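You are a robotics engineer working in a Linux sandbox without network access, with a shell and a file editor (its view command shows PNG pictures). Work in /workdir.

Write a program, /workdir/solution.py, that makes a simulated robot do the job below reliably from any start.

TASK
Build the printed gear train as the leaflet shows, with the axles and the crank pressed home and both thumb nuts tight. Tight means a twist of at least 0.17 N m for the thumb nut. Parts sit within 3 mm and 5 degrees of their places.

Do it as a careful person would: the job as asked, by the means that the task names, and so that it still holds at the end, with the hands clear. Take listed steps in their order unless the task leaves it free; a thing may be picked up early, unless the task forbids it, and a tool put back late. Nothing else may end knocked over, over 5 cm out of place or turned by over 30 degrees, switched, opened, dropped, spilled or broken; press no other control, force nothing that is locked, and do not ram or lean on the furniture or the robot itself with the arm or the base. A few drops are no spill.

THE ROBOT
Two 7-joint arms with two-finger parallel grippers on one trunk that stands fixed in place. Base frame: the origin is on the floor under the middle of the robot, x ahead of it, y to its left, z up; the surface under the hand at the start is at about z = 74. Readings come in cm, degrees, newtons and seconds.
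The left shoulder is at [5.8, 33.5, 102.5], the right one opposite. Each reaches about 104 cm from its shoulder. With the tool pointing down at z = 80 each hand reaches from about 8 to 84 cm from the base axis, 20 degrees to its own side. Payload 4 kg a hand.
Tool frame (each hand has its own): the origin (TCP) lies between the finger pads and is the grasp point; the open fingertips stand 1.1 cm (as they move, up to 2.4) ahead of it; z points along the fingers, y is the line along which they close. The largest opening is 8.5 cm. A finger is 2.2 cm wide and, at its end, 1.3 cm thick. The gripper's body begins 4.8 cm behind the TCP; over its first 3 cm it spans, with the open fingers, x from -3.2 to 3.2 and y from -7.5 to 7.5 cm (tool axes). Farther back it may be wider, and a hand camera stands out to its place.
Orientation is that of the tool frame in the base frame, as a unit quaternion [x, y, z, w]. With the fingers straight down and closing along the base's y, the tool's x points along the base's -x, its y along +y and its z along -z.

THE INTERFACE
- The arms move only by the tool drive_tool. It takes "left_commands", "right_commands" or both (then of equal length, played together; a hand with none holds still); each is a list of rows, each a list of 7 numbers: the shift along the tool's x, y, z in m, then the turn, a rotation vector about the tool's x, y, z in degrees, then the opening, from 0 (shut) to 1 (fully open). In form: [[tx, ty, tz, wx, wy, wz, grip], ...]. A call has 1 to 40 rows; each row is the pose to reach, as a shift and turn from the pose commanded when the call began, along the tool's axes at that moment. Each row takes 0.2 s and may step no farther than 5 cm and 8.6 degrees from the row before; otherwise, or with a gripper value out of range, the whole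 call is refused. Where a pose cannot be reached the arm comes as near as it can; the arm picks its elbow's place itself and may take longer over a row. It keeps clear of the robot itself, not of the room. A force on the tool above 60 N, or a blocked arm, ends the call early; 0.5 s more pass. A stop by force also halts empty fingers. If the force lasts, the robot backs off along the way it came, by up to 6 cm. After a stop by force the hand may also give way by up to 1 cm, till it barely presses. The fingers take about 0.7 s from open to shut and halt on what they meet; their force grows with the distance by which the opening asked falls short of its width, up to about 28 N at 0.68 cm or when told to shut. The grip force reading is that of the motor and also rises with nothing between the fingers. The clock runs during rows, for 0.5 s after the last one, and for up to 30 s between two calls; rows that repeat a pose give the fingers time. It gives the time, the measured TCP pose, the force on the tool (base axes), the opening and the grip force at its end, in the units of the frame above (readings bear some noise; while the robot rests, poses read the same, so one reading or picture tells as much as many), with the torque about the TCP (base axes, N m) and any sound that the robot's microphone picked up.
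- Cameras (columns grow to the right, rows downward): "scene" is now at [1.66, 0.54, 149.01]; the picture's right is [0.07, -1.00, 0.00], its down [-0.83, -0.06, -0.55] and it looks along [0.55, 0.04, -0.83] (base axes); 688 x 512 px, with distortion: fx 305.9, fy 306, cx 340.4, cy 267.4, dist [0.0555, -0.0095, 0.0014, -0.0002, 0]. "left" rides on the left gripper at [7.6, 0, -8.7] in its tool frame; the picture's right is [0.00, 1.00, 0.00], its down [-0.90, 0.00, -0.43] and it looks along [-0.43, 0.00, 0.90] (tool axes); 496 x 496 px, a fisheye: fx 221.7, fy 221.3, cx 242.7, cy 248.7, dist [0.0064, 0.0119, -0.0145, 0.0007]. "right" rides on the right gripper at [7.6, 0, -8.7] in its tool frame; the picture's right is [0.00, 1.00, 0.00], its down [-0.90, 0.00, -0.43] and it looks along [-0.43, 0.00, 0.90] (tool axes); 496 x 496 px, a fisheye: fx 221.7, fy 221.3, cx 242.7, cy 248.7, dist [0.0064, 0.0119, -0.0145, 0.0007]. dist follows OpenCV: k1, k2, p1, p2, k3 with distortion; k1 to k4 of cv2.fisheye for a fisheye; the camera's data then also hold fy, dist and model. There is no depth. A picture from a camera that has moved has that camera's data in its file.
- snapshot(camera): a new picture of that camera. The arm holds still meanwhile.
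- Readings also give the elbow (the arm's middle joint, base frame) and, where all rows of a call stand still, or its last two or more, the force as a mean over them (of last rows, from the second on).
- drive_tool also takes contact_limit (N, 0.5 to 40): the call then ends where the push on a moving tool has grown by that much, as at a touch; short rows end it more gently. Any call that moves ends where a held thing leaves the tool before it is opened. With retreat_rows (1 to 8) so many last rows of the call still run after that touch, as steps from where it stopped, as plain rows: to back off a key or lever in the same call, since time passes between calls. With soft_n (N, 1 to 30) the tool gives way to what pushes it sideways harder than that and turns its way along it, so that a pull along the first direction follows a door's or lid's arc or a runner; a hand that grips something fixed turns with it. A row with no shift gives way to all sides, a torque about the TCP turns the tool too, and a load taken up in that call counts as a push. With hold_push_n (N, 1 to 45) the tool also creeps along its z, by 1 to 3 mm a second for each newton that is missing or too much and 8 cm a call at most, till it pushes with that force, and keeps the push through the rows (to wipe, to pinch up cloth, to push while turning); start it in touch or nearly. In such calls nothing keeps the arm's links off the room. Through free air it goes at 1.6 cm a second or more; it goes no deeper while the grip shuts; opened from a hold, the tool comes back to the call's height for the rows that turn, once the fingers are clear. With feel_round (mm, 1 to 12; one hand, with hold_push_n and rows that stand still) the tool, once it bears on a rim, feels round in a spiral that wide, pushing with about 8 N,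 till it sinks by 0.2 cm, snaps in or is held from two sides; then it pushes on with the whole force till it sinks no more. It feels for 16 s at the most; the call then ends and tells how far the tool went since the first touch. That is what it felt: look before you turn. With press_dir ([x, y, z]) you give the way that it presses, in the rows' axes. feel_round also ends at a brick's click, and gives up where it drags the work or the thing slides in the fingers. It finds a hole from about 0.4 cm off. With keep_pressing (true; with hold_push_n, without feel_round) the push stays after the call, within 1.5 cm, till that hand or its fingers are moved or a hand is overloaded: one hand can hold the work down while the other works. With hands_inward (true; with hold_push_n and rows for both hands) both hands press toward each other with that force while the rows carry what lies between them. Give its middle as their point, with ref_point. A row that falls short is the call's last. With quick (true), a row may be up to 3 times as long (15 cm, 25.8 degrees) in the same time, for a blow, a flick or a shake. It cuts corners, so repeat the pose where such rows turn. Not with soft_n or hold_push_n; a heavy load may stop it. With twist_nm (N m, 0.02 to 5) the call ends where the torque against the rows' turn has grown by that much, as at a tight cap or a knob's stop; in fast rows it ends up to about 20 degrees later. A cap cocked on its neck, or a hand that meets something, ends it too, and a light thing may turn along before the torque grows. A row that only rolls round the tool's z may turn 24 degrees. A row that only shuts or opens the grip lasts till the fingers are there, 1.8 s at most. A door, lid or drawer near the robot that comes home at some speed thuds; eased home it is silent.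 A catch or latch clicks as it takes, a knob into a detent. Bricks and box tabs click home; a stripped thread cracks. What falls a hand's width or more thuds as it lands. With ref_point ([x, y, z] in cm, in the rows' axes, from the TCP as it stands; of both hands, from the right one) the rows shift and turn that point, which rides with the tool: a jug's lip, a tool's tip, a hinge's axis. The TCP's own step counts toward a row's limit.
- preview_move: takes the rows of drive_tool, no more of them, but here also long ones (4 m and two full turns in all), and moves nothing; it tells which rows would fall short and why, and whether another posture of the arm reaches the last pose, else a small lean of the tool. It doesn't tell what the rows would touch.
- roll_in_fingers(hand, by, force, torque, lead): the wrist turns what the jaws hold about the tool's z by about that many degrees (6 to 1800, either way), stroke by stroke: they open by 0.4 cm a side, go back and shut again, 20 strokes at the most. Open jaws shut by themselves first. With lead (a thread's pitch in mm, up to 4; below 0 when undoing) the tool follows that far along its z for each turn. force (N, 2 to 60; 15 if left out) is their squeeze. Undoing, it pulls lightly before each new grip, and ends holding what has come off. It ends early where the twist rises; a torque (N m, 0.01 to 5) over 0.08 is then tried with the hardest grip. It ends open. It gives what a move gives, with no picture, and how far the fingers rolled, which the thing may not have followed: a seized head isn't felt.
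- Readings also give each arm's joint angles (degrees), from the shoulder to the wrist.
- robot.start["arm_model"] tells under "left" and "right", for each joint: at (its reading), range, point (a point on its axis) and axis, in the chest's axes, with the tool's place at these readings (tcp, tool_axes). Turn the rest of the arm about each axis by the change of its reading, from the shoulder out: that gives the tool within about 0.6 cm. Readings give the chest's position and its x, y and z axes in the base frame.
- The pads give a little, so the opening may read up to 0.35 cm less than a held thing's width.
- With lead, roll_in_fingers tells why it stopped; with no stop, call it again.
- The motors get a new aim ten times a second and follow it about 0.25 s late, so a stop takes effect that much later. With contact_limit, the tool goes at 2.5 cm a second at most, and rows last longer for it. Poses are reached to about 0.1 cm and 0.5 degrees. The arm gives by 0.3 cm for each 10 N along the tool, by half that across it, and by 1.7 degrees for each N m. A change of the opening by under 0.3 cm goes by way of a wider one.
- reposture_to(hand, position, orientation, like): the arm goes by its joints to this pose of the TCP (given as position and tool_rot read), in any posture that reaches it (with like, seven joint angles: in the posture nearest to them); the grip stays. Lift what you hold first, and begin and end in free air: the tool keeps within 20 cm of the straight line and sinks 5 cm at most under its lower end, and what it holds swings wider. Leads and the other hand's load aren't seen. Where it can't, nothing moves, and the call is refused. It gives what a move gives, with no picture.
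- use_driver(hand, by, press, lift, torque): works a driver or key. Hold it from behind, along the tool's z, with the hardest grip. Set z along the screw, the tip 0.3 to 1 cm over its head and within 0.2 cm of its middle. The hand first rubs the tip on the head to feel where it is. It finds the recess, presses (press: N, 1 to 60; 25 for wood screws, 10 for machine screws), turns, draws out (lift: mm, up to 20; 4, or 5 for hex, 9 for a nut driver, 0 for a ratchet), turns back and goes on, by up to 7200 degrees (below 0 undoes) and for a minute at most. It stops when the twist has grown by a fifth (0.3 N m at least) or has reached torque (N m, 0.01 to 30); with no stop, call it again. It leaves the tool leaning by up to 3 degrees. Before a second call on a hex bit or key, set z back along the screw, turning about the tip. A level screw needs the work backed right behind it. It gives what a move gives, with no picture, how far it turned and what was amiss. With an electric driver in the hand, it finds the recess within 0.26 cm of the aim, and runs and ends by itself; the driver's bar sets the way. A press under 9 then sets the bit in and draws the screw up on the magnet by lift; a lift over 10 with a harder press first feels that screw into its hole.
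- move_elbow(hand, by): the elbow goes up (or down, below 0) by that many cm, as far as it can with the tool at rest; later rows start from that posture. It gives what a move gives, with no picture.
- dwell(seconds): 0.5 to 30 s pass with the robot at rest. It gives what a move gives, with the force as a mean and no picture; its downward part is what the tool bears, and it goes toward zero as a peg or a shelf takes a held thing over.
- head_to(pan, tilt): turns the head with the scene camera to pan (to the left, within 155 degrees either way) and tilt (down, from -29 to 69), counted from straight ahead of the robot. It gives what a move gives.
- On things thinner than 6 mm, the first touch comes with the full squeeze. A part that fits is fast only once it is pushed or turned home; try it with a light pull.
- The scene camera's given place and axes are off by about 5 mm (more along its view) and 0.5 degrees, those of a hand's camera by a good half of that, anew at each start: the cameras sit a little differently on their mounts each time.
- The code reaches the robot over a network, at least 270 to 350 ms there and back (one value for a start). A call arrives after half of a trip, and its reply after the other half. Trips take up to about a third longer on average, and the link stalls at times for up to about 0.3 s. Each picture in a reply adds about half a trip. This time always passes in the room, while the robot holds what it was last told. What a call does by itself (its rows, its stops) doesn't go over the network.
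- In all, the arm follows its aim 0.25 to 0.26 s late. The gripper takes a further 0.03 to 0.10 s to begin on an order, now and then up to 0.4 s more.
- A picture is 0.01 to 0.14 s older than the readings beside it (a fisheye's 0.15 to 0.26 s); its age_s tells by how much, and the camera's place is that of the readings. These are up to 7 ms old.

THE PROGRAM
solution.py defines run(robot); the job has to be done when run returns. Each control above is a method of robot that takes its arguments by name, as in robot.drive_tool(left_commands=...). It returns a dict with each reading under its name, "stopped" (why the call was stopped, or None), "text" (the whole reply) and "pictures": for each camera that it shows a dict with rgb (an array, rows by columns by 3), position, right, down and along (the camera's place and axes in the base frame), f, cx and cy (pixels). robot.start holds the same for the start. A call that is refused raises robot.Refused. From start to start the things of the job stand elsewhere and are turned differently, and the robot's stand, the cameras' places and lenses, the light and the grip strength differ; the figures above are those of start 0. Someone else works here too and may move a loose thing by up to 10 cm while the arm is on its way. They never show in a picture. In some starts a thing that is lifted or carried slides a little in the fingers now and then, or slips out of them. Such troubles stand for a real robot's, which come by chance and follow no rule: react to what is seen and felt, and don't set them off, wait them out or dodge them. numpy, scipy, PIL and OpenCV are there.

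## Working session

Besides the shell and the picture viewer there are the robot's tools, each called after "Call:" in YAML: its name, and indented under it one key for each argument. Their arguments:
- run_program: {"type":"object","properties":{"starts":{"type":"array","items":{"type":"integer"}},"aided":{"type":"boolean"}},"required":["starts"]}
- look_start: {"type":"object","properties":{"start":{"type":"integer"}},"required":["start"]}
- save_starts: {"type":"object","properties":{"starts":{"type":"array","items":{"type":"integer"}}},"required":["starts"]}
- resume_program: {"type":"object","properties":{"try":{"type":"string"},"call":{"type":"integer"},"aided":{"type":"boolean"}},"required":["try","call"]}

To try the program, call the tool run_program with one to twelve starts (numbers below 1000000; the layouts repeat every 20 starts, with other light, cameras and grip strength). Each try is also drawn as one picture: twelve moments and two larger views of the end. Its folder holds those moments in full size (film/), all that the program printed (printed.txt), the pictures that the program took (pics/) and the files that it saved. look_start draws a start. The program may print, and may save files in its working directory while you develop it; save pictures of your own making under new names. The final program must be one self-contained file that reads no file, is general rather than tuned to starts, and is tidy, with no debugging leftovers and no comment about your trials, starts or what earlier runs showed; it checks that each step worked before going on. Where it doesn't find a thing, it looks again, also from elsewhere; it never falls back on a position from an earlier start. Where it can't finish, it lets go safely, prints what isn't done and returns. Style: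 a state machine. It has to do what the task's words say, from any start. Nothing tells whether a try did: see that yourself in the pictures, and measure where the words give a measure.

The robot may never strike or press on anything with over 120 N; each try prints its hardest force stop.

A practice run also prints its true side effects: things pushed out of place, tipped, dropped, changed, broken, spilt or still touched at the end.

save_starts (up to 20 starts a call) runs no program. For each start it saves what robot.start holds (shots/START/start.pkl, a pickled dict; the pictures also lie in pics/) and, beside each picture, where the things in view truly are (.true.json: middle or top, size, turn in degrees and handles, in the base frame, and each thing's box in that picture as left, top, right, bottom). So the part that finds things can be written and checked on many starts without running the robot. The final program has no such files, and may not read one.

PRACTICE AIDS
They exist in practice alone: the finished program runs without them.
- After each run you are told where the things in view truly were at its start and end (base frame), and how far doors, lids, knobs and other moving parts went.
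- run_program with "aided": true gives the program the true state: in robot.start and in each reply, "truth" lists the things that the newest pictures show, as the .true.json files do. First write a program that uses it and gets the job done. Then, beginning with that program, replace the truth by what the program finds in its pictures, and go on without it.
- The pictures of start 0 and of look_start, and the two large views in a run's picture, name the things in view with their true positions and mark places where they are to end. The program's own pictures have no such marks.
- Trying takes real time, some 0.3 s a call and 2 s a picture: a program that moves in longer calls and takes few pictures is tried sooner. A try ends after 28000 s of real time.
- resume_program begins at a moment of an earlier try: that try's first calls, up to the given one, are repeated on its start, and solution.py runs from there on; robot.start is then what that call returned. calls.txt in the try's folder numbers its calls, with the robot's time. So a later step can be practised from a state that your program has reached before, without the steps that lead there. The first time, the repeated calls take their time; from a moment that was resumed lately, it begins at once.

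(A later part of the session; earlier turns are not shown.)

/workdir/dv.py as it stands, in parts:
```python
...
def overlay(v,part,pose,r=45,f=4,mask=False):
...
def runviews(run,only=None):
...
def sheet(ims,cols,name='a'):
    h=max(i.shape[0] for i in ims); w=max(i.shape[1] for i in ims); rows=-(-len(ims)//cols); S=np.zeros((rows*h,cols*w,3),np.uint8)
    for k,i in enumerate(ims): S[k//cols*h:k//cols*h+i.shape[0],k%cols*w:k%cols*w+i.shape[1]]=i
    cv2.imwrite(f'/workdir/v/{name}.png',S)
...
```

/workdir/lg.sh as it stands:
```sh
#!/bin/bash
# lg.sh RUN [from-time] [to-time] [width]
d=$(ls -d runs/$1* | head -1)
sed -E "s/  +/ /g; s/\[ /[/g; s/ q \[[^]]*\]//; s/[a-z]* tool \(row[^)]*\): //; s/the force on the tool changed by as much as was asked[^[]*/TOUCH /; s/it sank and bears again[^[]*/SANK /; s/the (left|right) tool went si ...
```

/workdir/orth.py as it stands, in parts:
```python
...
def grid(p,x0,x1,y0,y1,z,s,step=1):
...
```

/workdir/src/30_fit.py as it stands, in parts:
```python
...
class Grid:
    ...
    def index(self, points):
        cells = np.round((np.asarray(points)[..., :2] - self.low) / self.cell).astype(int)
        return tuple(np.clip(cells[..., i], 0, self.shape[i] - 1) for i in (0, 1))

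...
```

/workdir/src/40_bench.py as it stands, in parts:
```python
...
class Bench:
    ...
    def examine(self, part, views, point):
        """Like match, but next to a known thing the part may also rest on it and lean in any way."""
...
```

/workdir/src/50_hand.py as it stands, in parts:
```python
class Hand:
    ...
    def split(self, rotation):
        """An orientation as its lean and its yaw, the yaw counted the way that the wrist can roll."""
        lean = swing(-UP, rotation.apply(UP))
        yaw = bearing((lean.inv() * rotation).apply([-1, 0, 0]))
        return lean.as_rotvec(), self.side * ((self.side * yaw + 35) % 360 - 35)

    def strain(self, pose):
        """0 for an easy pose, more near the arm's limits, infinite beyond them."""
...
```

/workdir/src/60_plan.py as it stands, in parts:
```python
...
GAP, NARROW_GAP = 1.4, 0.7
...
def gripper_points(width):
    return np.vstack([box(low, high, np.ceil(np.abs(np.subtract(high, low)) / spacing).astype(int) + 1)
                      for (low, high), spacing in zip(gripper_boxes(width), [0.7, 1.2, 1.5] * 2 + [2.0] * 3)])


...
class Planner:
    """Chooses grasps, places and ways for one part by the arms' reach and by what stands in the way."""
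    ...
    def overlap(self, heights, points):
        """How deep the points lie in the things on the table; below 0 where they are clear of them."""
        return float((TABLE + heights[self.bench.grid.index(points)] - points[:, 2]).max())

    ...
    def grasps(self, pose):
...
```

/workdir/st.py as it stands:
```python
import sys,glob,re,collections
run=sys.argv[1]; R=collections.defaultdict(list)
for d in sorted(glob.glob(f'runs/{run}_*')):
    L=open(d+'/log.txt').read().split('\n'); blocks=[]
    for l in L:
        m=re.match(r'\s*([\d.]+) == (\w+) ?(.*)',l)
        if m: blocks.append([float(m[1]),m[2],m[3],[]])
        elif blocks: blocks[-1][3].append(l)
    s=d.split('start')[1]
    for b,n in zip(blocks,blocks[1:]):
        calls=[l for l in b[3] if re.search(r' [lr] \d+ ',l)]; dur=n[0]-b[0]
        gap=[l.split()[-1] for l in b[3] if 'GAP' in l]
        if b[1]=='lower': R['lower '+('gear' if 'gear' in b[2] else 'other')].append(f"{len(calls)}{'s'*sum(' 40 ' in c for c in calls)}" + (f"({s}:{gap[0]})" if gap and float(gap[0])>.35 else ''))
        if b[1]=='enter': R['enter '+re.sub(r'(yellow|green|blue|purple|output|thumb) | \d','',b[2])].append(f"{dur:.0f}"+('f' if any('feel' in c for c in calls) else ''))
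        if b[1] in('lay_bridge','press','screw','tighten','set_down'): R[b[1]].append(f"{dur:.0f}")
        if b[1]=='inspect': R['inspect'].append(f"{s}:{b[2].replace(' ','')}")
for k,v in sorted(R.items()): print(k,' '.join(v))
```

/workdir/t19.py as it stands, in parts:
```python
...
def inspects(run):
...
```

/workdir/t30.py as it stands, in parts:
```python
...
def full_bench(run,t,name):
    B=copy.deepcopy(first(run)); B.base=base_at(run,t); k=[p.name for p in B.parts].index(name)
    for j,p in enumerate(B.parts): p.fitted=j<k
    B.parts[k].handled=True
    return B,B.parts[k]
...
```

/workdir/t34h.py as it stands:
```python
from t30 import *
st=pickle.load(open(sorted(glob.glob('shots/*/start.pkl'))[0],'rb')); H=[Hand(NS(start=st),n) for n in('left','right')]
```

Call:
run_program:
  starts: [151,171,149,121,124,137,139,128,134,133,130,146]

```text
start 151: the program ran to its end; ended at 1558 s after 530 calls; force stops 0; side effects: none; picture: runs/023_start151/film.png
truly, at the start (base frame, cm): gear train base middle [36.0, -7.0, 77.9], turned -90.0 degrees; bridge pillar middle [46.5, -27.2, 75.9], turned 84.0 degrees; bridge pillar middle [43.0, -25.0, 75.9], turned -111.0 degrees; drive pinion middle [59.3, 16.5, 77.0], turned -161.0 degrees; double gear middle [33.9, -27.5, 74.9], turned 104.0 degrees; double gear middle [33.1, 15.6, 74.9], turned -61.0 degrees; gear spacer middle [54.3, -39.9, 74.4], turned 47.0 degrees; double gear middle [30.2, -36.1, 74.9], turned -170.0 degrees; gear spacer middle [28.9, 4.1, 74.9], turned -111.0 degrees; output gear middle [39.8, 28.1, 74.5], turned -2.0 degrees; gear spacer middle [43.3, -14.3, 75.3], turned -146.0 degrees; gear bridge middle [53.9, -7.0, 75.9], turned -90.0 degrees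; steel axle middle [48.8, 6.0, 77.4], turned 90.0 degrees; steel axle middle [48.8, 2.4, 77.4], turned 90.0 degrees; steel axle middle [48.8, -1.2, 77.4], turned 90.0 degrees; steel axle middle [48.8, -4.8, 77.4], turned 90.0 degrees
truly, at the end (base frame, cm): gear train base middle [35.9, -7.0, 77.9], turned -90.0 degrees; bridge pillar middle [35.9, -19.0, 77.9], turned 84.0 degrees; bridge pillar middle [35.9, 5.0, 77.9], turned -141.0 degrees; drive pinion middle [35.9, 0.4, 79.0], turned -160.0 degrees; double gear middle [35.9, -3.3, 76.9], turned 107.0 degrees; double gear middle [35.9, -7.0, 77.8], turned -44.0 degrees; double gear middle [35.9, -10.8, 78.7], turned -96.0 degrees; output gear middle [35.9, -14.5, 79.2], turned 1.0 degrees; gear bridge middle [35.9, -7.1, 80.2], turned -90.0 degrees; steel axle middle [35.9, -3.3, 77.9], turned 77.0 degrees; steel axle middle [35.9, -7.0, 77.9], turned 123.0 degrees; steel axle middle [35.9, -10.8, 77.9], turned 75.0 degrees; steel axle middle [35.9, -14.5, 77.9], turned 91.0 degrees; thumb nut middle [35.9, 5.0, 81.2], turned -132.0 degrees; thumb nut middle [35.9, -19.0, 81.2], turned 140.0 degrees; hand crank middle [36.0, -0.9, 82.8], turned -89.0 degrees
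335s find_standing Setback: the blue spacer has moved.
The gear train is built.

start 171: the program ran to its end; ended at 1637 s after 532 calls; force stops 0; side effects: none; picture: runs/023_start171/film.png
truly, at the start (base frame, cm): gear train base middle [36.0, -7.0, 77.9], turned -90.0 degrees; bridge pillar middle [46.5, -27.2, 75.9], turned 84.0 degrees; bridge pillar middle [43.0, -25.0, 75.9], turned -111.0 degrees; drive pinion middle [59.3, 16.5, 77.0], turned -161.0 degrees; double gear middle [33.9, -27.5, 74.9], turned 104.0 degrees; double gear middle [33.0, 15.6, 74.9], turned -61.0 degrees; gear spacer middle [54.3, -39.9, 74.4], turned 47.0 degrees; double gear middle [30.2, -36.1, 74.9], turned -170.0 degrees; gear spacer middle [28.9, 4.1, 74.9], turned -111.0 degrees; output gear middle [39.8, 28.1, 74.5], turned -2.0 degrees; gear spacer middle [43.3, -14.2, 75.3], turned -146.0 degrees; gear bridge middle [53.9, -7.0, 75.9], turned -90.0 degrees; steel axle middle [48.8, 6.0, 77.4], turned 90.0 degrees; steel axle middle [48.8, 2.4, 77.4], turned 90.0 degrees; steel axle middle [48.8, -1.2, 77.4], turned 90.0 degrees; steel axle middle [48.8, -4.8, 77.4], turned 90.0 degrees
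truly, at the end (base frame, cm): gear train base middle [35.9, -7.0, 77.9], turned -90.0 degrees; bridge pillar middle [35.9, -19.0, 77.9], turned 84.0 degrees; bridge pillar middle [35.9, 5.0, 77.9], turned -141.0 degrees; drive pinion middle [35.9, 0.6, 79.0], turned -150.0 degrees; double gear middle [35.9, -3.2, 76.9], turned 102.0 degrees; double gear middle [35.9, -7.0, 77.8], turned -42.0 degrees; double gear middle [35.9, -10.7, 78.7], turned -113.0 degrees; output gear middle [35.9, -14.5, 79.2], turned 11.0 degrees; gear bridge middle [35.9, -7.0, 80.2], turned -90.0 degrees; steel axle middle [35.9, -3.2, 77.9], turned 90.0 degrees; steel axle middle [35.9, -7.0, 77.9], turned 122.0 degrees; steel axle middle [35.9, -10.7, 77.9], turned 90.0 degrees; steel axle middle [35.9, -14.5, 77.9], turned 89.0 degrees; thumb nut middle [35.9, 5.0, 81.2], turned -135.0 degrees; thumb nut middle [35.9, -19.0, 81.2], turned 138.0 degrees; hand crank middle [35.9, -0.7, 82.8], turned -90.0 degrees
949s lay_bridge Setback: the bridge does not go down over the axles.
The gear train is built.

start 149: the program ran to its end; ended at 2689 s after 897 calls; force stops 0; side effects: none; picture: runs/023_start149/film.png
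truly, at the start (base frame, cm): gear train base middle [36.9, -1.4, 77.9], turned -91.0 degrees; bridge pillar middle [66.0, -9.5, 75.9], turned 26.0 degrees; bridge pillar middle [60.7, -28.2, 75.9], turned -94.0 degrees; drive pinion middle [36.3, 24.5, 77.0], turned -124.0 degrees; double gear middle [37.9, -25.8, 74.9], turned -59.0 degrees; double gear middle [39.1, 32.7, 74.9], turned 122.0 degrees; gear spacer middle [43.7, -34.0, 74.4], turned -58.0 degrees; double gear middle [50.3, -24.7, 74.9], turned -171.0 degrees; gear spacer middle [36.0, 17.5, 74.9], turned -168.0 degrees; output gear middle [57.7, 29.1, 74.5], turned -68.0 degrees; gear spacer middle [48.3, -34.2, 75.3], turned 125.0 degrees; gear bridge middle [59.2, -1.5, 75.9], turned -89.0 degrees; steel axle middle [53.9, 11.5, 77.4], turned 91.0 degrees; steel axle middle [54.0, 7.9, 77.4], turned 91.0 degrees; steel axle middle [54.0, 4.3, 77.4], turned 91.0 degrees; steel axle middle [54.1, 0.7, 77.4], turned 91.0 degrees
truly, at the end (base frame, cm): gear train base middle [36.9, -1.4, 77.9], turned -91.0 degrees; bridge pillar middle [36.6, -13.5, 77.9], turned -15.0 degrees; bridge pillar middle [37.2, 10.5, 77.9], turned -65.0 degrees; drive pinion middle [37.1, 6.0, 79.0], turned -124.0 degrees; double gear middle [37.0, 2.3, 76.9], turned -57.0 degrees; double gear middle [36.9, -1.4, 77.8], turned 106.0 degrees; double gear middle [36.8, -5.2, 78.7], turned -171.0 degrees; output gear middle [36.7, -9.0, 79.2], turned -69.0 degrees; gear spacer middle [36.7, -8.9, 77.3], turned 139.0 degrees; gear bridge middle [36.9, -1.5, 80.2], turned -92.0 degrees; thumb nut middle [37.2, 10.6, 81.2], turned 137.0 degrees; thumb nut middle [36.6, -13.4, 81.2], turned 4.0 degrees; hand crank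 middle [37.0, 4.8, 82.8], turned -92.0 degrees; filter housing middle [47.5, 49.9, 75.9], turned -90.0 degrees; filter lid middle [47.5, 42.0, 74.7], turned 90.0 degrees; bed carriage middle [44.5, -49.2, 75.1], turned -90.0 degrees
243s offer Setback: a part slipped out of the right hand.
842s offer Setback: a part slipped out of the right hand.
978s pick Setback: the fingers met something beside the pillar 1.
1178s pick Setback: the fingers met something beside the pillar 2.
1286s pick Setback: the fingers met something beside the pillar 2.
1397s pick Setback: the fingers met something beside the pillar 2.
1510s pick Setback: the fingers met something beside the pillar 2.
1620s pick Setback: the fingers met something beside the pillar 2.
1728s pick Setback: the fingers met something beside the pillar 2.
1837s pick Setback: the fingers met something beside the pillar 2.
2028s set_down Setback: the right hand cannot reach its goal.
The gear train is built.

start 121: the program ran to its end; ended at 1398 s after 462 calls; force stops 0; side effects: none; picture: runs/023_start121/film.png
truly, at the start (base frame, cm): gear train base middle [35.3, 7.7, 77.9], turned -79.0 degrees; bridge pillar middle [54.9, -20.3, 75.9], turned 15.0 degrees; bridge pillar middle [32.2, -16.4, 75.9], turned -46.0 degrees; drive pinion middle [30.2, 32.9, 77.0], turned -113.0 degrees; double gear middle [32.2, -25.1, 74.9], turned 144.0 degrees; double gear middle [52.8, 41.1, 74.9], turned 177.0 degrees; gear spacer middle [44.7, -28.0, 74.4], turned 0.0 degrees; double gear middle [44.9, -20.1, 74.9], turned -96.0 degrees; gear spacer middle [36.2, 26.1, 74.9], turned -1.0 degrees; output gear middle [45.1, 30.5, 74.5], turned 108.0 degrees; gear spacer middle [68.4, -14.6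, 75.3], turned -104.0 degrees; gear bridge middle [53.0, 5.8, 75.9], turned -94.0 degrees; steel axle middle [48.8, 19.1, 77.4], turned 86.0 degrees; steel axle middle [48.5, 15.5, 77.4], turned 86.0 degrees; steel axle middle [48.3, 11.9, 77.4], turned 86.0 degrees; steel axle middle [48.1, 8.3, 77.4], turned 86.0 degrees
truly, at the end (base frame, cm): gear train base middle [35.2, 7.8, 77.9], turned -79.0 degrees; bridge pillar middle [37.6, -4.0, 77.9], turned 26.0 degrees; bridge pillar middle [32.9, 19.5, 77.9], turned -4.0 degrees; drive pinion middle [33.7, 15.1, 79.0], turned -167.0 degrees; double gear middle [34.5, 11.5, 76.9], turned 164.0 degrees; double gear middle [35.2, 7.8, 77.8], turned 178.0 degrees; double gear middle [36.0, 4.1, 78.7], turned -80.0 degrees; output gear middle [36.7, 0.4, 79.2], turned 119.0 degrees; gear bridge middle [35.2, 7.8, 80.2], turned -79.0 degrees; steel axle middle [33.7, 15.1, 77.9], turned 97.0 degrees; steel axle middle [34.5, 11.4, 77.9], turned 97.0 degrees; steel axle middle [35.2, 7.8, 77.9], turned 102.0 degrees; steel axle middle [36.0, 4.1, 77.9], turned 114.0 degrees; steel axle middle [36.7, 0.4, 77.9], turned 131.0 degrees; thumb nut middle [32.8, 19.5, 81.2], turned 107.0 degrees; thumb nut middle [37.6, -4.0, 81.2], turned -117.0 degrees
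The gear train is built.

start 124: the program ran to its end; ended at 1574 s after 503 calls; force stops 0; side effects: none; picture: runs/023_start124/film.png
truly, at the start (base frame, cm): gear train base middle [36.6, 18.9, 77.9], turned -83.0 degrees; bridge pillar middle [54.1, -10.4, 74.8], turned -178.0 degrees; bridge pillar middle [56.3, -20.5, 75.9], turned -111.0 degrees; drive pinion middle [51.2, 36.8, 77.0], turned -48.0 degrees; double gear middle [35.4, -11.0, 74.9], turned -142.0 degrees; double gear middle [52.8, 44.6, 74.9], turned -141.0 degrees; gear spacer middle [29.9, -0.3, 74.4], turned 4.0 degrees; double gear middle [45.7, -20.7, 74.9], turned -91.0 degrees; gear spacer middle [60.9, 26.0, 74.9], turned 66.0 degrees; output gear middle [34.8, 41.2, 74.5], turned -24.0 degrees; gear spacer middle [37.9, -2.6, 75.3], turned -167.0 degrees; gear bridge middle [54.5, 8.7, 75.9], turned -90.0 degrees; steel axle middle [49.3, 21.7, 77.4], turned 90.0 degrees; steel axle middle [49.3, 18.1, 77.4], turned 90.0 degrees; steel axle middle [49.4, 14.5, 77.4], turned 90.0 degrees; steel axle middle [49.4, 10.9, 77.4], turned 90.0 degrees
truly, at the end (base frame, cm): gear train base middle [36.5, 18.9, 77.9], turned -83.0 degrees; bridge pillar middle [35.0, 30.8, 77.9], turned -165.0 degrees; bridge pillar middle [38.0, 7.0, 77.9], turned -104.0 degrees; drive pinion middle [35.6, 26.3, 79.0], turned -55.0 degrees; double gear middle [36.1, 22.6, 76.9], turned -96.0 degrees; double gear middle [36.5, 18.9, 77.8], turned -150.0 degrees; double gear middle [37.0, 15.2, 78.7], turned -84.0 degrees; output gear middle [37.4, 11.4, 79.2], turned -30.0 degrees; gear bridge middle [36.4, 18.9, 80.2], turned -83.0 degrees; steel axle middle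 [36.0, 22.6, 77.9], turned 98.0 degrees; steel axle middle [36.5, 18.9, 77.9], turned 97.0 degrees; steel axle middle [36.9, 15.1, 77.9], turned -139.0 degrees; steel axle middle [37.4, 11.4, 77.9], turned 112.0 degrees; thumb nut middle [35.0, 30.8, 81.2], turned 162.0 degrees; thumb nut middle [37.9, 7.0, 81.2], turned -146.0 degrees; hand crank middle [35.8, 25.1, 82.8], turned -82.0 degrees
231s offer Setback: a part slipped out of the left hand.
The gear train is built.

start 137: the program ran to its end; ended at 1379 s after 468 calls; force stops 0; side effects: none; picture: runs/023_start137/film.png
truly, at the start (base frame, cm): gear train base middle [29.8, -2.4, 77.9], turned 74.0 degrees; bridge pillar middle [37.9, -19.5, 74.8], turned -92.0 degrees; bridge pillar middle [55.5, -18.6, 75.9], turned 155.0 degrees; drive pinion middle [37.3, 19.1, 77.0], turned -90.0 degrees; double gear middle [27.3, -33.2, 74.9], turned -54.0 degrees; double gear middle [50.0, 31.6, 74.9], turned 7.0 degrees; gear spacer middle [55.6, 1.5, 74.4], turned -42.0 degrees; double gear middle [44.9, -31.7, 74.9], turned 156.0 degrees; gear spacer middle [23.3, 14.5, 74.9], turned 105.0 degrees; output gear middle [33.8, 30.8, 74.5], turned 54.0 degrees; gear spacer middle [22.3, -19.8, 75.3], turned -96.0 degrees; gear bridge middle [48.4, -7.1, 75.9], turned -93.0 degrees; steel axle middle [43.9, 6.1, 77.4], turned 87.0 degrees; steel axle middle [43.7, 2.5, 77.4], turned 87.0 degrees; steel axle middle [43.6, -1.1, 77.4], turned 87.0 degrees; steel axle middle [43.4, -4.7, 77.4], turned 87.0 degrees
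truly, at the end (base frame, cm): gear train base middle [29.8, -2.3, 77.9], turned 74.0 degrees; drive pinion middle [27.7, -9.5, 79.0], turned -118.0 degrees; double gear middle [28.7, -5.9, 76.9], turned 10.0 degrees; double gear middle [29.8, -2.4, 77.8], turned -21.0 degrees; double gear middle [30.8, 1.3, 78.7], turned 160.0 degrees; output gear middle [31.9, 4.9, 79.2], turned 48.0 degrees; gear bridge middle [29.8, -2.3, 80.2], turned 74.0 degrees; steel axle middle [28.8, -5.9, 77.9], turned 86.0 degrees; steel axle middle [29.8, -2.3, 77.9], turned 86.0 degrees; steel axle middle [30.8, 1.3, 77.9], turned 86.0 degrees; steel axle middle [31.9, 4.9, 77.9], turned 86.0 degrees; thumb nut middle [33.1, 9.2, 81.2], turned 175.0 degrees; thumb nut middle [26.5, -13.9, 81.2], turned -35.0 degrees; hand crank middle [28.1, -8.3, 82.8], turned 75.0 degrees; filter housing middle [37.5, 49.9, 75.9], turned -90.0 degrees; linear bearing middle [52.0, -52.1, 75.5], turned -90.0 degrees
The gear train is built.

start 139: the program ran to its end; ended at 1415 s after 456 calls; force stops 0; side effects: none; picture: runs/023_start139/film.png
truly, at the start (base frame, cm): gear train base middle [52.7, -1.4, 77.9], turned -78.0 degrees; bridge pillar middle [63.3, -32.0, 75.9], turned -170.0 degrees; bridge pillar middle [65.2, -16.7, 74.8], turned 178.0 degrees; drive pinion middle [73.6, 25.8, 77.0], turned 154.0 degrees; double gear middle [51.7, -21.7, 74.9], turned -90.0 degrees; double gear middle [45.6, 19.1, 74.9], turned 106.0 degrees; gear spacer middle [59.0, -20.5, 74.4], turned 177.0 degrees; double gear middle [64.9, -26.1, 74.9], turned -15.0 degrees; gear spacer middle [53.1, 31.5, 74.9], turned -109.0 degrees; output gear middle [55.7, 20.5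, 74.5], turned -102.0 degrees; gear spacer middle [67.8, -33.3, 75.3], turned -137.0 degrees; gear bridge middle [71.3, 2.5, 75.9], turned -95.0 degrees; steel axle middle [67.4, 15.9, 77.4], turned 85.0 degrees; steel axle middle [67.1, 12.3, 77.4], turned 85.0 degrees; steel axle middle [66.7, 8.7, 77.4], turned 85.0 degrees; steel axle middle [66.4, 5.2, 77.4], turned 85.0 degrees
truly, at the end (base frame, cm): gear train base middle [52.6, -1.4, 77.9], turned -78.0 degrees; bridge pillar middle [55.1, -13.1, 77.9], turned -143.0 degrees; bridge pillar middle [50.2, 10.3, 77.9], turned -124.0 degrees; drive pinion middle [51.1, 6.0, 79.0], turned 171.0 degrees; double gear middle [51.8, 2.3, 76.9], turned -94.0 degrees; double gear middle [52.7, -1.4, 77.8], turned 130.0 degrees; double gear middle [53.4, -5.1, 78.7], turned -3.0 degrees; output gear middle [54.2, -8.7, 79.2], turned -61.0 degrees; gear spacer middle [54.2, -8.7, 77.3], turned -155.0 degrees; gear bridge middle [52.6, -1.4, 80.2], turned -78.0 degrees; steel axle middle [51.8, 2.3, 77.9], turned 96.0 degrees; steel axle middle [52.6, -1.4, 77.9], turned 97.0 degrees; steel axle middle [53.4, -5.1, 77.9], turned 96.0 degrees; steel axle middle [54.2, -8.7, 77.9], turned 84.0 degrees; thumb nut middle [50.1, 10.4, 81.2], turned 131.0 degrees; thumb nut middle [55.1, -13.1, 81.2], turned -163.0 degrees
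638s check Setback: the output gear is not on its seat.
The gear train is built.

start 128: the program ran to its end; ended at 1541 s after 494 calls; force stops 0; side effects: none; picture: runs/023_start128/film.png
truly, at the start (base frame, cm): gear train base middle [46.1, -3.7, 77.9], turned -91.0 degrees; bridge pillar middle [69.5, 8.2, 75.9], turned -13.0 degrees; bridge pillar middle [36.5, 3.9, 75.9], turned 89.0 degrees; drive pinion middle [59.7, 19.9, 77.0], turned 31.0 degrees; double gear middle [62.9, -28.7, 74.9], turned -6.0 degrees; double gear middle [49.2, 18.8, 74.9], turned -146.0 degrees; gear spacer middle [70.2, -4.0, 74.4], turned -47.0 degrees; double gear middle [47.2, -32.9, 74.9], turned 29.0 degrees; gear spacer middle [72.2, 15.2, 74.9], turned -84.0 degrees; output gear middle [55.2, 27.6, 74.5], turned -179.0 degrees; gear spacer middle [43.6, -22.0, 75.3], turned 2.0 degrees; gear bridge middle [63.9, -7.0, 75.9], turned -90.0 degrees; steel axle middle [58.8, 6.0, 77.4], turned 90.0 degrees; steel axle middle [58.8, 2.4, 77.4], turned 90.0 degrees; steel axle middle [58.8, -1.2, 77.4], turned 90.0 degrees; steel axle middle [58.8, -4.8, 77.4], turned 90.0 degrees
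truly, at the end (base frame, cm): gear train base middle [46.0, -3.7, 77.9], turned -91.0 degrees; bridge pillar middle [46.3, 8.3, 77.9], turned -14.0 degrees; bridge pillar middle [45.7, -15.6, 77.9], turned 74.0 degrees; drive pinion middle [46.2, 3.8, 79.0], turned 28.0 degrees; double gear middle [46.1, 0.1, 76.9], turned -8.0 degrees; double gear middle [46.0, -3.7, 77.8], turned -151.0 degrees; double gear middle [45.9, -7.4, 78.7], turned 48.0 degrees; output gear middle [45.9, -11.2, 79.2], turned -178.0 degrees; gear bridge middle [46.0, -3.6, 80.2], turned -91.0 degrees; steel axle middle [46.1, 0.1, 77.9], turned 104.0 degrees; steel axle middle [46.0, -3.7, 77.9], turned 75.0 degrees; steel axle middle [45.9, -7.4, 77.9], turned 90.0 degrees; steel axle middle [45.9, -11.2, 77.9], turned 95.0 degrees; thumb nut middle [46.3, 8.3, 81.2], turned 107.0 degrees; thumb nut middle [45.8, -15.7, 81.2], turned 85.0 degrees; hand crank middle [46.2, 2.6, 82.8], turned -90.0 degrees
305s find_standing Setback: the green spacer has moved.
The gear train is built.

start 134: the program ran to its end; ended at 1290 s after 413 calls; force stops 0; side effects: none; picture: runs/023_start134/film.png
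truly, at the start (base frame, cm): gear train base middle [46.6, -0.7, 77.9], turned -89.0 degrees; bridge pillar middle [62.6, -16.8, 75.9], turned 170.0 degrees; bridge pillar middle [61.7, -21.0, 75.9], turned 103.0 degrees; drive pinion middle [45.2, 42.0, 77.0], turned -57.0 degrees; double gear middle [40.4, -21.9, 74.9], turned -122.0 degrees; double gear middle [48.6, 24.5, 74.9], turned 6.0 degrees; double gear middle [53.6, -28.1, 74.9], turned -128.0 degrees; gear spacer middle [42.8, 24.8, 74.9], turned 178.0 degrees; output gear middle [60.1, 28.0, 74.5], turned -69.0 degrees; gear spacer middle [57.0, -18.5, 75.3], turned 37.0 degrees; gear bridge middle [63.9, 3.0, 75.9], turned -90.0 degrees; steel axle middle [58.8, 16.0, 77.4], turned 90.0 degrees; steel axle middle [58.8, 12.4, 77.4], turned 90.0 degrees; steel axle middle [58.8, 8.8, 77.4], turned 90.0 degrees; steel axle middle [58.8, 5.2, 77.4], turned 90.0 degrees; steel axle middle [58.8, 1.6, 77.4], turned 90.0 degrees
truly, at the end (base frame, cm): gear train base middle [46.6, -0.7, 77.9], turned -89.0 degrees; bridge pillar middle [46.4, 11.4, 77.9], turned 171.0 degrees; bridge pillar middle [46.8, -12.6, 77.9], turned 103.0 degrees; drive pinion middle [46.4, 6.9, 79.0], turned -61.0 degrees; double gear middle [46.5, 3.1, 76.9], turned -120.0 degrees; double gear middle [46.6, -0.7, 77.8], turned 17.0 degrees; double gear middle [46.6, -4.4, 78.7], turned -125.0 degrees; output gear middle [46.7, -8.2, 79.2], turned -70.0 degrees; gear spacer middle [46.7, -8.2, 77.3], turned 38.0 degrees; gear bridge middle [46.5, -0.7, 80.2], turned -89.0 degrees; steel axle middle [46.5, 3.1, 77.9], turned 91.0 degrees; steel axle middle [46.6, -0.7, 77.9], turned 95.0 degrees; steel axle middle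 [46.7, -4.4, 77.9], turned 92.0 degrees; steel axle middle [46.7, -8.2, 77.9], turned 79.0 degrees; thumb nut middle [46.4, 11.3, 81.2], turned -114.0 degrees; thumb nut middle [46.8, -12.7, 81.2], turned -115.0 degrees
The gear train is built.

start 133: the program ran to its end; ended at 1397 s after 447 calls; force stops 0; side effects: none; picture: runs/023_start133/film.png
truly, at the start (base frame, cm): gear train base middle [43.5, 2.9, 77.9], turned -97.0 degrees; bridge pillar middle [57.8, -28.0, 75.9], turned 132.0 degrees; bridge pillar middle [31.9, -13.9, 75.9], turned -150.0 degrees; drive pinion middle [47.4, 37.5, 77.0], turned -33.0 degrees; double gear middle [60.5, -20.5, 74.9], turned -61.0 degrees; double gear middle [38.8, 27.4, 74.9], turned 36.0 degrees; gear spacer middle [33.5, -7.6, 74.4], turned -102.0 degrees; double gear middle [42.9, -23.8, 74.9], turned -79.0 degrees; gear spacer middle [49.1, 42.6, 74.9], turned 50.0 degrees; output gear middle [32.5, 5.9, 74.5], turned 7.0 degrees; gear spacer middle [49.0, -18.4, 75.3], turned -116.0 degrees; gear bridge middle [58.9, 3.0, 75.9], turned -90.0 degrees; steel axle middle [53.8, 16.0, 77.4], turned 90.0 degrees; steel axle middle [53.8, 12.4, 77.4], turned 90.0 degrees; steel axle middle [53.8, 8.8, 77.4], turned 90.0 degrees; steel axle middle [53.8, 5.2, 77.4], turned 90.0 degrees
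truly, at the end (base frame, cm): gear train base middle [43.4, 2.9, 77.9], turned -97.0 degrees; bridge pillar middle [42.0, -9.0, 77.9], turned 125.0 degrees; bridge pillar middle [44.7, 14.8, 77.9], turned -127.0 degrees; drive pinion middle [44.3, 10.3, 79.0], turned -52.0 degrees; double gear middle [43.8, 6.7, 76.9], turned -65.0 degrees; double gear middle [43.4, 2.9, 77.8], turned 32.0 degrees; double gear middle [42.9, -0.8, 78.7], turned -90.0 degrees; output gear middle [42.5, -4.6, 79.2], turned 10.0 degrees; gear bridge middle [43.4, 2.9, 80.2], turned -97.0 degrees; steel axle middle [43.8, 6.6, 77.9], turned 83.0 degrees; steel axle middle [43.4, 2.9, 77.9], turned 83.0 degrees; steel axle middle [42.9, -0.8, 77.9], turned 101.0 degrees; steel axle middle [42.5, -4.5, 77.9], turned 75.0 degrees; thumb nut middle [44.8, 14.8, 81.2], turned -9.0 degrees; thumb nut middle [42.0, -9.0, 81.2], turned -58.0 degrees; hand crank middle [44.1, 9.1, 82.8], turned -96.0 degrees
788s lay_bridge Setback: the bridge does not go down over the axles.
1056s find_standing Setback: the thumb nut 2 has moved.
The gear train is built.

start 130: the program ran to its end; ended at 1979 s after 664 calls; force stops 0; side effects: none; picture: runs/023_start130/film.png
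truly, at the start (base frame, cm): gear train base middle [30.1, 4.3, 77.9], turned -95.0 degrees; bridge pillar middle [29.0, -17.6, 75.9], turned 24.0 degrees; bridge pillar middle [38.2, 5.6, 75.9], turned -171.0 degrees; drive pinion middle [30.7, 22.6, 77.0], turned 156.0 degrees; double gear middle [47.0, -27.0, 74.9], turned 95.0 degrees; double gear middle [26.4, 30.1, 74.9], turned -12.0 degrees; gear spacer middle [26.1, -21.7, 74.4], turned 78.0 degrees; double gear middle [33.6, -27.6, 74.9], turned -46.0 degrees; gear spacer middle [56.3, 5.9, 74.9], turned -65.0 degrees; output gear middle [37.7, 30.5, 74.5], turned -74.0 degrees; gear spacer middle [34.2, -13.8, 75.3], turned -76.0 degrees; gear bridge middle [50.3, 4.0, 75.9], turned -94.0 degrees; steel axle middle [46.2, 17.4, 77.4], turned 86.0 degrees; steel axle middle [45.9, 13.8, 77.4], turned 86.0 degrees; steel axle middle [45.7, 10.2, 77.4], turned 86.0 degrees; steel axle middle [45.4, 6.6, 77.4], turned 86.0 degrees
truly, at the end (base frame, cm): gear train base middle [30.0, 4.3, 77.9], turned -95.0 degrees; bridge pillar middle [28.9, -7.7, 77.9], turned 3.0 degrees; bridge pillar middle [31.1, 16.3, 77.9], turned -162.0 degrees; drive pinion middle [30.7, 11.8, 79.0], turned 150.0 degrees; double gear middle [30.4, 8.0, 76.9], turned 90.0 degrees; double gear middle [30.0, 4.3, 77.8], turned -100.0 degrees; double gear middle [29.7, 0.5, 78.7], turned -55.0 degrees; output gear middle [29.3, -3.2, 79.2], turned -80.0 degrees; gear bridge middle [30.0, 4.3, 80.2], turned -96.0 degrees; steel axle middle [30.3, 8.0, 77.9], turned 106.0 degrees; steel axle middle [30.0, 4.3, 77.9], turned 95.0 degrees; steel axle middle [29.6, 0.5, 77.9], turned 97.0 degrees; steel axle middle [29.3, -3.2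, 77.9], turned 98.0 degrees; thumb nut middle [28.9, -7.7, 81.2], turned -77.0 degrees; thumb nut middle [31.1, 16.2, 81.2], turned 133.0 degrees; hand crank middle [30.6, 10.5, 82.8], turned -94.0 degrees
149s offer Setback: a part slipped out of the left hand.
226s choose Setback: the axle 2 is nowhere to be seen.
383s find_fallen_axle Setback: axle 2 does not lie where it was taken to be.
1231s offer Setback: a part slipped out of the left hand.
1590s find_standing Setback: the thumb nut 2 has moved.
The gear train is built.

start 146: the program ran to its end; ended at 1598 s after 507 calls; force stops 0; side effects: none; picture: runs/023_start146/film.png
truly, at the start (base frame, cm): gear train base middle [53.5, -11.9, 77.9], turned -96.0 degrees; bridge pillar middle [45.2, -14.0, 75.9], turned 72.0 degrees; bridge pillar middle [75.3, -4.4, 75.9], turned -130.0 degrees; drive pinion middle [43.3, -8.2, 77.0], turned 107.0 degrees; double gear middle [45.8, -34.3, 74.9], turned 162.0 degrees; double gear middle [47.7, 20.9, 74.9], turned 29.0 degrees; gear spacer middle [61.1, -35.7, 74.4], turned -61.0 degrees; double gear middle [48.9, -42.6, 74.9], turned 73.0 degrees; gear spacer middle [58.9, 6.2, 74.9], turned 124.0 degrees; output gear middle [63.3, 25.6, 74.5], turned -87.0 degrees; gear spacer middle [41.5, -46.8, 75.3], turned 157.0 degrees; gear bridge middle [69.8, -7.9, 75.9], turned -92.0 degrees; steel axle middle [65.0, 5.2, 77.4], turned 88.0 degrees; steel axle middle [64.9, 1.6, 77.4], turned 88.0 degrees; steel axle middle [64.8, -2.0, 77.4], turned 88.0 degrees; steel axle middle [64.7, -5.6, 77.4], turned 88.0 degrees
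truly, at the end (base frame, cm): gear train base middle [53.3, -11.8, 77.9], turned -96.0 degrees; bridge pillar middle [52.1, -23.8, 77.9], turned 66.0 degrees; bridge pillar middle [54.6, 0.1, 77.9], turned -61.0 degrees; drive pinion middle [54.1, -4.3, 79.0], turned 88.0 degrees; double gear middle [53.7, -8.1, 76.9], turned 171.0 degrees; double gear middle [53.3, -11.8, 77.8], turned 23.0 degrees; double gear middle [53.0, -15.5, 78.7], turned 80.0 degrees; output gear middle [52.6, -19.3, 79.2], turned -92.0 degrees; gear bridge middle [53.4, -11.8, 80.2], turned -96.0 degrees; steel axle middle [53.7, -8.1, 77.9], turned 82.0 degrees; steel axle middle [53.3, -11.8, 77.9], turned 82.0 degrees; steel axle middle [53.0, -15.5, 77.9], turned 82.0 degrees; steel axle middle [52.6, -19.3, 77.9], turned 58.0 degrees; thumb nut middle [54.6, 0.1, 81.2], turned -99.0 degrees; thumb nut middle [52.1, -23.8, 81.2], turned -33.0 degrees; hand crank middle [54.1, -5.6, 82.8], turned -94.0 degrees
863s lay_bridge Setback: the bridge does not go down over the axles.
1399s offer Setback: a part slipped out of the right hand.
The gear train is built.
```

```bash
cd /workdir && ./lg.sh 023_start149 830 2130 220 | grep -E "LOOSE pillar|TROUBLE|found|grasp|== (pick|set_down|offer|enter)|\{cl: 4\}" | cut -c1-190
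```

```text
 830.1 found [66.1 -9.52 75.9 ] 0.0 0.0 true None
 830.1 == pick pillar 1
 834.4 r 9 {cl: 4} [66.16 -9.41 78.03] F [0.7 0.1 -0.7] M [0.03 0.05 -0.02] w 2.98 
 837.7 grasp right (1.6, 1.5, 0.0, 90.0, True) 0 True 1.1
 837.7 == offer pillar 1
 842.5 !! TROUBLE Slipped a part slipped out of the right hand
 915.4 LOOSE pillar 1 [49.02 0.66 74.79] 87 -152 0.92
 915.4 LOOSE pillar 2 [60.66 -28.17 75.9 ] 0 0 0.81
 967.9 found [49.04 0.64 74.8 ] 90.0 2.4 true None
 967.9 == pick pillar 1
 977.5 l 7 {cl: 4} [49.05 1. 77.55] F [-0.3 -0.5 0.4] M [0. -0.01 0. ] w 5.11 stopped in row 5 (left hand): TOUCH 
 977.5 !! TROUBLE Lost the fingers met something beside the pillar 1
 977.5 grasp left (3.8, 0.0, 0.0, 90.0, False) 90 False 39.1
1051.5 LOOSE pillar 1 [60.63 -28.17 75.9 ] 0 0 0.79
1051.5 LOOSE pillar 2 [48.97 0.63 74.8 ] 90 2 0.87
1109.6 found [60.71 -28.17 75.9 ] 0.0 0.0 true None
1109.6 == pick pillar 1
1119.5 r 9 {cl: 4} [60.69 -28.19 77.95] F [0.1 -0.3 -0.1] M [0.02 -0.04 -0.03] w 2.96 
1123.0 grasp right (1.6, 1.5, 0.0, 90.0, True) 0 True 1.2
1123.0 == offer pillar 1
1133.9 r 10 {cl: 4} [37.27 10.43 86.36] F [-0.2 -0.4 0.5] M [-0.02 0. -0.01] w 1.55 
1133.9 == enter pillar 1
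1168.4 found [49.05 0.63 74.8 ] 90.0 2.4 true None
1168.4 == pick pillar 2
1178.0 l 7 {cl: 4} [49.15 1. 77.53] F [-0.3 -0.6 1.2] M [0.04 0. -0.01] w 5.18 stopped in row 5 (left hand): TOUCH 
1178.0 !! TROUBLE Lost the fingers met something beside the pillar 2
1178.0 grasp left (3.8, 0.0, 0.0, 90.0, False) 90 False 39.1
1236.6 LOOSE pillar 2 [49.03 0.65 74.8 ] 90 3 0.88
1276.7 found [49.11 0.67 74.8 ] 90.0 0.6 true None
1276.7 == pick pillar 2
1286.5 r 7 {cl: 4} [49.04 1.51 77.52] F [0.2 0. -0.1] M [-0.03 -0.01 0. ] w 5.11 stopped in row 5 (right hand): TOUCH 
1286.5 !! TROUBLE Lost the fingers met something beside the pillar 2
1286.5 grasp right (3.8, 0.0, 0.0, 90.0, False) 90 False 39.3
1343.9 LOOSE pillar 2 [48.96 0.65 74.8 ] 90 2 0.91
1388.4 found [49.03 0.62 74.8 ] 90.0 3.6 true None
1388.4 == pick pillar 2
1396.8 l 7 {cl: 4} [49.1 0.95 77.54] F [-1.1 0.3 0.5] M [-0.01 -0.04 -0.04] w 5.22 stopped in row 5 (left hand): TOUCH 
1396.8 !! TROUBLE Lost the fingers met something beside the pillar 2
1396.8 grasp left (3.8, 0.0, 0.0, 90.0, False) -90 False 40.9
1459.0 LOOSE pillar 2 [48.98 0.67 74.8 ] 90 1 0.89
1491.5 found [49.04 0.62 74.8 ] 90.0 2.4 true None
1491.5 == pick pillar 2
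1510.4 r 7 {cl: 4} [48.93 1.39 77.42] F [-0.9 -0.9 0.8] M [-0.02 0. -0.02] w 5.17 stopped in row 5 (right hand): TOUCH 
1510.4 !! TROUBLE Lost the fingers met something beside the pillar 2
1510.4 grasp right (3.8, 0.0, 0.0, 90.0, False) -90 False 41.1
1573.3 LOOSE pillar 2 [49.02 0.65 74.8 ] 90 2 0.87
1611.2 found [49.04 0.62 74.8 ] 90.0 1.2 true None
1611.2 == pick pillar 2
1619.8 l 7 {cl: 4} [48.94 0.95 77.45] F [-0.5 0.2 0.2] M [0. -0.01 0.02] w 5.17 stopped in row 5 (left hand): TOUCH 
1619.8 !! TROUBLE Lost the fingers met something beside the pillar 2
1619.8 grasp left (3.8, 0.0, 0.0, 90.0, False) -90 False 41.2
1679.0 LOOSE pillar 2 [48.96 0.63 74.8 ] 90 2 0.9
1718.0 found [49.04 0.63 74.8 ] 90.0 3.6 true None
1718.0 == pick pillar 2
1727.9 l 7 {cl: 4} [49.1 1.01 77.51] F [-1.1 -1. 0.4] M [0.01 -0.01 0. ] w 5.19 stopped in row 5 (left hand): TOUCH 
1727.9 !! TROUBLE Lost the fingers met something beside the pillar 2
1727.9 grasp left (3.8, 0.0, 0.0, 90.0, False) 90 False 42.1
1786.0 LOOSE pillar 2 [48.99 0.65 74.8 ] 90 1 0.86
1827.2 found [49.09 0.68 74.8 ] 90.0 0.6 true None
1827.2 == pick pillar 2
1837.1 r 7 {cl: 4} [49. 1.44 77.42] F [-0.4 -0.4 0.4] M [0.02 -0.04 -0.02] w 5.1 stopped in row 5 (right hand): TOUCH 
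1837.1 !! TROUBLE Lost the fingers met something beside the pillar 2
1837.1 grasp right (3.8, 0.0, 0.0, 90.0, False) 90 False 42.3
1895.4 LOOSE pillar 2 [49.01 0.64 74.8 ] 90 1 0.88
1927.8 found [49.03 0.68 74.8 ] 90.0 0.6 true None
1927.8 == pick pillar 2
1936.4 r 7 {cl: 4} [49. 1.14 76.66] F [0.8 -0.2 -0.5] M [-0.01 0. -0.01] w 4.5 stopped in row 7 (right hand): TOUCH 
1939.6 grasp right (3.8, 0.0, 0.0, 90.0, False) 45 False 39.4
1939.6 == set_down pillar 2
2005.2 found [43.55 -23.15 74.8 ] 90.0 148.4 true None
2005.2 == pick pillar 2
2018.5 r 8 {cl: 4} [42.56 -22.56 76.83] F [0.6 0.8 -0.9] M [0. -0.02 0.02] w 3.02 
2021.9 grasp right (1.6, 1.5, 0.0, 90.0, True) -74 False 11.8
2021.9 == set_down pillar 2
2027.7 !! TROUBLE OutOfReach the right hand cannot reach its goal
2029.3 == set_down pillar 2
2052.7 found [37.26 -23.1 75.9 ] 0.0 0.0 true None
2052.7 == pick pillar 2
2057.6 r 9 {cl: 4} [37.28 -23.1 77.92] F [0. -0.5 -1. ] M [-0.01 0.02 0.01] w 2.95 
2061.1 grasp right (1.6, 1.5, 0.0, 90.0, True) 0 True 0.1
2061.1 == offer pillar 2
2068.1 r 10 {cl: 4} [36.63 -13.39 86.28] F [0.3 0.3 0. ] M [-0.01 0.01 0.02] w 1.6 
2068.1 == enter pillar 2
2095.6 found [59.35 -1.49 75.95] 0.0 -89.4 true None
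2095.6 == pick bridge
2100.9 r 7 {cl: 4} [59.21 -1.43 77.78] F [-0.3 0.2 -1.1] M [0. -0.04 -0.02] w 3.54 
2104.2 grasp right (2.2, -0.15, 0.0, 1, True) 0 True 0.3
2104.2 == offer bridge
2112.0 r 7 {cl: 4} [36.83 -1.46 84.7 ] F [0.3 -0.4 -1.4] M [0. -0.01 -0.02] w 2.2 
```

```bash
cd /workdir && python3 st.py 023; grep -h "TWISTS" runs/023*/log.txt | cut -c1-150
```

```text
enter axle 6f 12f 11f 7f 6f 11f 6f 7f 12f 6f 6f 6f 6f 12f 6f 7f 7f 6f 13f 7f 14f 6f 7f 13f 5f 11f 7f 6f 6f 13f 6f 7f 6f 6f 6f 6f 7f 6f 7f 6f 6f 8f 7f 7f 12f 7f 7f 7f 7f 7f 7f 7f 7f 7f 6f 8f 7f 6f 7f 7f
enter crank 6f 5f 5f 6f 5f 5f 6f 6f 5f 7f 6f 10f
enter gear 3 19f 3 23f 3 3 3 3 3 13f 3 16f 3 3 3 13f 3 3 14f 14f 3 15f 3 11f 3 3 3 3 3 11f 3 8f 8f 3 3 3 23f 3 3 3 8f 3 3 3 3 3 11f 3 7f
enter nut 4 4 4 3 6f 4 6f 4 7f 4 6f 3 4 7f 7f 4 21f 7f 6f 6f 5f 3 8f 8f
enter pillar 12f 3 18f 3 3 3 16f 3 12f 3 3 3 15f 3 3 11f 3 3 3 18f 3 18f 3 12f
enter pinion 3 27f 3 14f 10f 16f 3 15f 3 15f 10f 19f
enter spacer 14f 3 3 10f 14f 3 14f 9f 3 3 14f 16f 10f 15f 14f 14f 14f 15f 3 10f 10f 14f 3 14f 3 3 20f 15f 3 10f 9f 3 17f 14f 14f 10f
inspect 121:purplespacer 121:thumbnut2 124:pinion 124:yellowgear 124:pillar1 128:greenspacer 128:crank 130:pinion 130:greengear 130:thumbnut1 130:thumbnut2 133:thumbnut2 134:crank 137:pinion 137:pillar1 139:outputgear 139:pillar1 146:pillar1 146:crank 149:pillar1 149:pillar1 149:pillar2 149:pillar2 149:pillar2 149:pillar2 149:pillar2 149:pillar2 149:pillar2 149:pillar2 149:pillar2 151:bluespacer 151:crank 151:crank 171:crank
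lay_bridge 48 42 76 44 93 20 33 34 21 98 21 44 31 93 56
lower gear 5 0 5 0 5 2 2s 2 8 0 2s 0 2 8 2 0 2 2 0 0 2 7 5 0 8sss 8ssss 8ssss 5 2 8s 2 3(139:0.79) 0 2 2 2 0 2 2s 2 0 2ss 2 11ssss 2 3 16ssssss 20 4
lower other 0 2s 4s 2 0 2 0 0 2s 0 0 5s 0 0 2s 2 4s 2 2 0 0 0 0 2 0 0 0 0 0 2 0 0 0 0 2 2s 2ss 0 0 2 0 2 0 2 0 0 2 0 2 2 0 2 2 2s 0 2 0 0 2 0 0 3 0 0 4s 0 0 0 0 0 4ss 0
press 15
screw 175 176 191 204 189 182 193 216 187 174 192 167 177 186 193 176 198 175 193 179 193 175 201 176
set_down 12 17 22 17 12 15 12 11 11 19 13 15 16 16 22 45 6 15 11 18 14 14 12 18 14
tighten 13 13 12 15 13 13 12 12 12 12 12 12 12 12 13 13 12 12 13 13 12 12 13 13
1091.3   TWISTS [0.31 0.28 0.25 0.45 0.45 0.28]
1345.4   TWISTS [0.24 0.12 0.34 0.46 0.26 0.26]
1282.0   TWISTS [0.19 0.26 0.22 0.14 0.09 0.25]
1529.5   TWISTS [0.26 0.17 0.09 0.13 0.14 0.11 0.19 0.29]
1207.5   TWISTS [0.18 0.25 0.24 0.24 0.17 0.18]
1438.5   TWISTS [0.12 0.17 0.22 0.16 0.2  0.26]
1577.9   TWISTS [0.18 0.28 0.2  0.24 0.23 0.23]
1933.0   TWISTS [0.16 0.3  0.28 0.21 0.16 0.25]
1043.6   TWISTS [0.19 0.32 0.28 0.26 0.29 0.41]
1351.4   TWISTS [0.21 0.16 0.23 0.33 0.19 0.17]
 999.2   TWISTS [0.15 0.28 0.38 0.2  0.13 0.33]
1212.0   TWISTS [0.3  0.28 0.4  0.25 0.01 0.34]
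1097.5   TWISTS [0.14 0.34 0.12 0.15 0.27 0.27]
1333.5   TWISTS [0.19 0.24 0.33 0.34 0.2  0.18]
1140.7   TWISTS [0.43 0.29 0.25 0.29 0.36 0.3 ]
1363.9   TWISTS [0.34 0.31 0.2  0.45 0.31 0.32]
1152.2   TWISTS [0.14 0.18 0.24 0.17 0.17 0.24]
1376.4   TWISTS [0.14 0.21 0.21 0.14 0.06 0.18]
2398.8   TWISTS [0.36 0.34 0.3  0.36 0.41 0.3 ]
2627.3   TWISTS [0.36 0.28 0.06 0.43 0.44 0.23]
1183.0   TWISTS [0.22 0.28 0.24 0.3  0.33 0.28]
1402.4   TWISTS [0.28 0.25 0.33 0.29 0.36 0.27]
1302.6   TWISTS [0.34 0.36 0.37 0.29 0.45 0.38]
1529.2   TWISTS [0.29 0.34 0.21 0.45 0.46 0.33]
```

```bash
cd /workdir && cat > t41.py <<'E'
from t34h import *
run='023_start149'; c=[c for c in inspects(run) if c['t']<1170][-1]
V=[v for v in runviews(run,c['idx']) if v]; B,p=full_bench(run,1150,'pillar 2')
pose,ov=B.examine(p,V,c['pt']); p.pose=pose; print(pose(p.middle),pose.tilt,ov, 'crank',B.parts[-1].pose.p,B.parts[-1].pose.yaw,'rack',B.rack.p,B.rack.yaw)
pl=Planner(B,H,p); G=sorted(pl.grasps(pose),key=lambda g:g.cost)
for g in G[:14]:
    pts=g.tool(gripper_points(round(g.hold.width+NARROW_GAP,1)))
    print(g.hand.name,g.hold.width,round(g.hand.split(g.tool.r)[1]),round(g.pitch),round(180-g.tool.tilt),g.tool.p,round(g.cost,1),'strain',round(g.hand.strain(g.tool),1),[round(pl.overlap(h,pts),2) for h in(pl.known,pl.near,pl.wide)])
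ims=[overlay(v,p,pose,70,3) for v in V]
i,j=B.grid.index(pose.p); ims.append(cv2.resize(cv2.applyColorMap((np.maximum(pl.known,B.clutter)[i-30:i+30,j-30:j+30]*40).clip(0,255).astype(np.uint8)[::-1,::-1].copy(),cv2.COLORMAP_JET),(420,420),interpolation=0))
sheet(ims,3)
E
python3 t41.py
```

```text
[49.05  0.64 74.8 ] 90.0 0.8593978631895901 crank [48.56 -4.64 74.  ] 97.39226388552383 rack [59.28 -1.48 74.  ] -89.13672250006722
left 3.8 80 90 0 [49.11  1.03 76.46] 31.1 strain 0.0 [1.2, 1.2, 1.2]
left 3.8 80 90 0 [49.05  0.64 76.46] 31.1 strain 0.0 [1.2, 1.2, 1.2]
left 3.8 80 90 0 [48.98  0.24 76.46] 31.1 strain 0.0 [1.2, 1.2, 1.4]
left 3.8 86 90 0 [49.1   1.43 76.46] 31.2 strain 0.1 [1.2, 1.2, 1.2]
left 3.8 86 90 0 [49.07  1.03 76.46] 31.2 strain 0.1 [1.2, 1.2, 1.2]
left 3.8 92 0 0 [49.02  1.44 76.46] 31.2 strain 0.1 [1.2, 1.2, 1.2]
right 3.8 -82 90 0 [48.93  1.43 76.46] 31.3 strain 0.1 [1.2, 1.2, 1.2]
left 3.8 98 -90 0 [48.93  1.43 76.46] 31.3 strain 0.2 [1.2, 1.2, 1.2]
right 3.8 -88 79 0 [49.02  1.44 76.46] 31.3 strain 0.2 [1.2, 1.2, 1.2]
right 3.8 -94 -90 0 [49.07  1.03 76.46] 31.3 strain 0.2 [1.2, 1.2, 1.2]
right 3.8 -100 -90 0 [48.98  0.24 76.46] 31.3 strain 0.2 [1.2, 1.2, 1.4]
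right 3.8 -94 -90 0 [49.1   1.43 76.46] 31.4 strain 0.3 [1.2, 1.2, 1.2]
right 3.8 -100 -90 0 [49.05  0.64 76.46] 31.4 strain 0.3 [1.2, 1.2, 1.2]
left 3.8 86 90 0 [49.05  0.64 76.46] 31.4 strain 0.1 [1.2, 1.2, 1.4]
```

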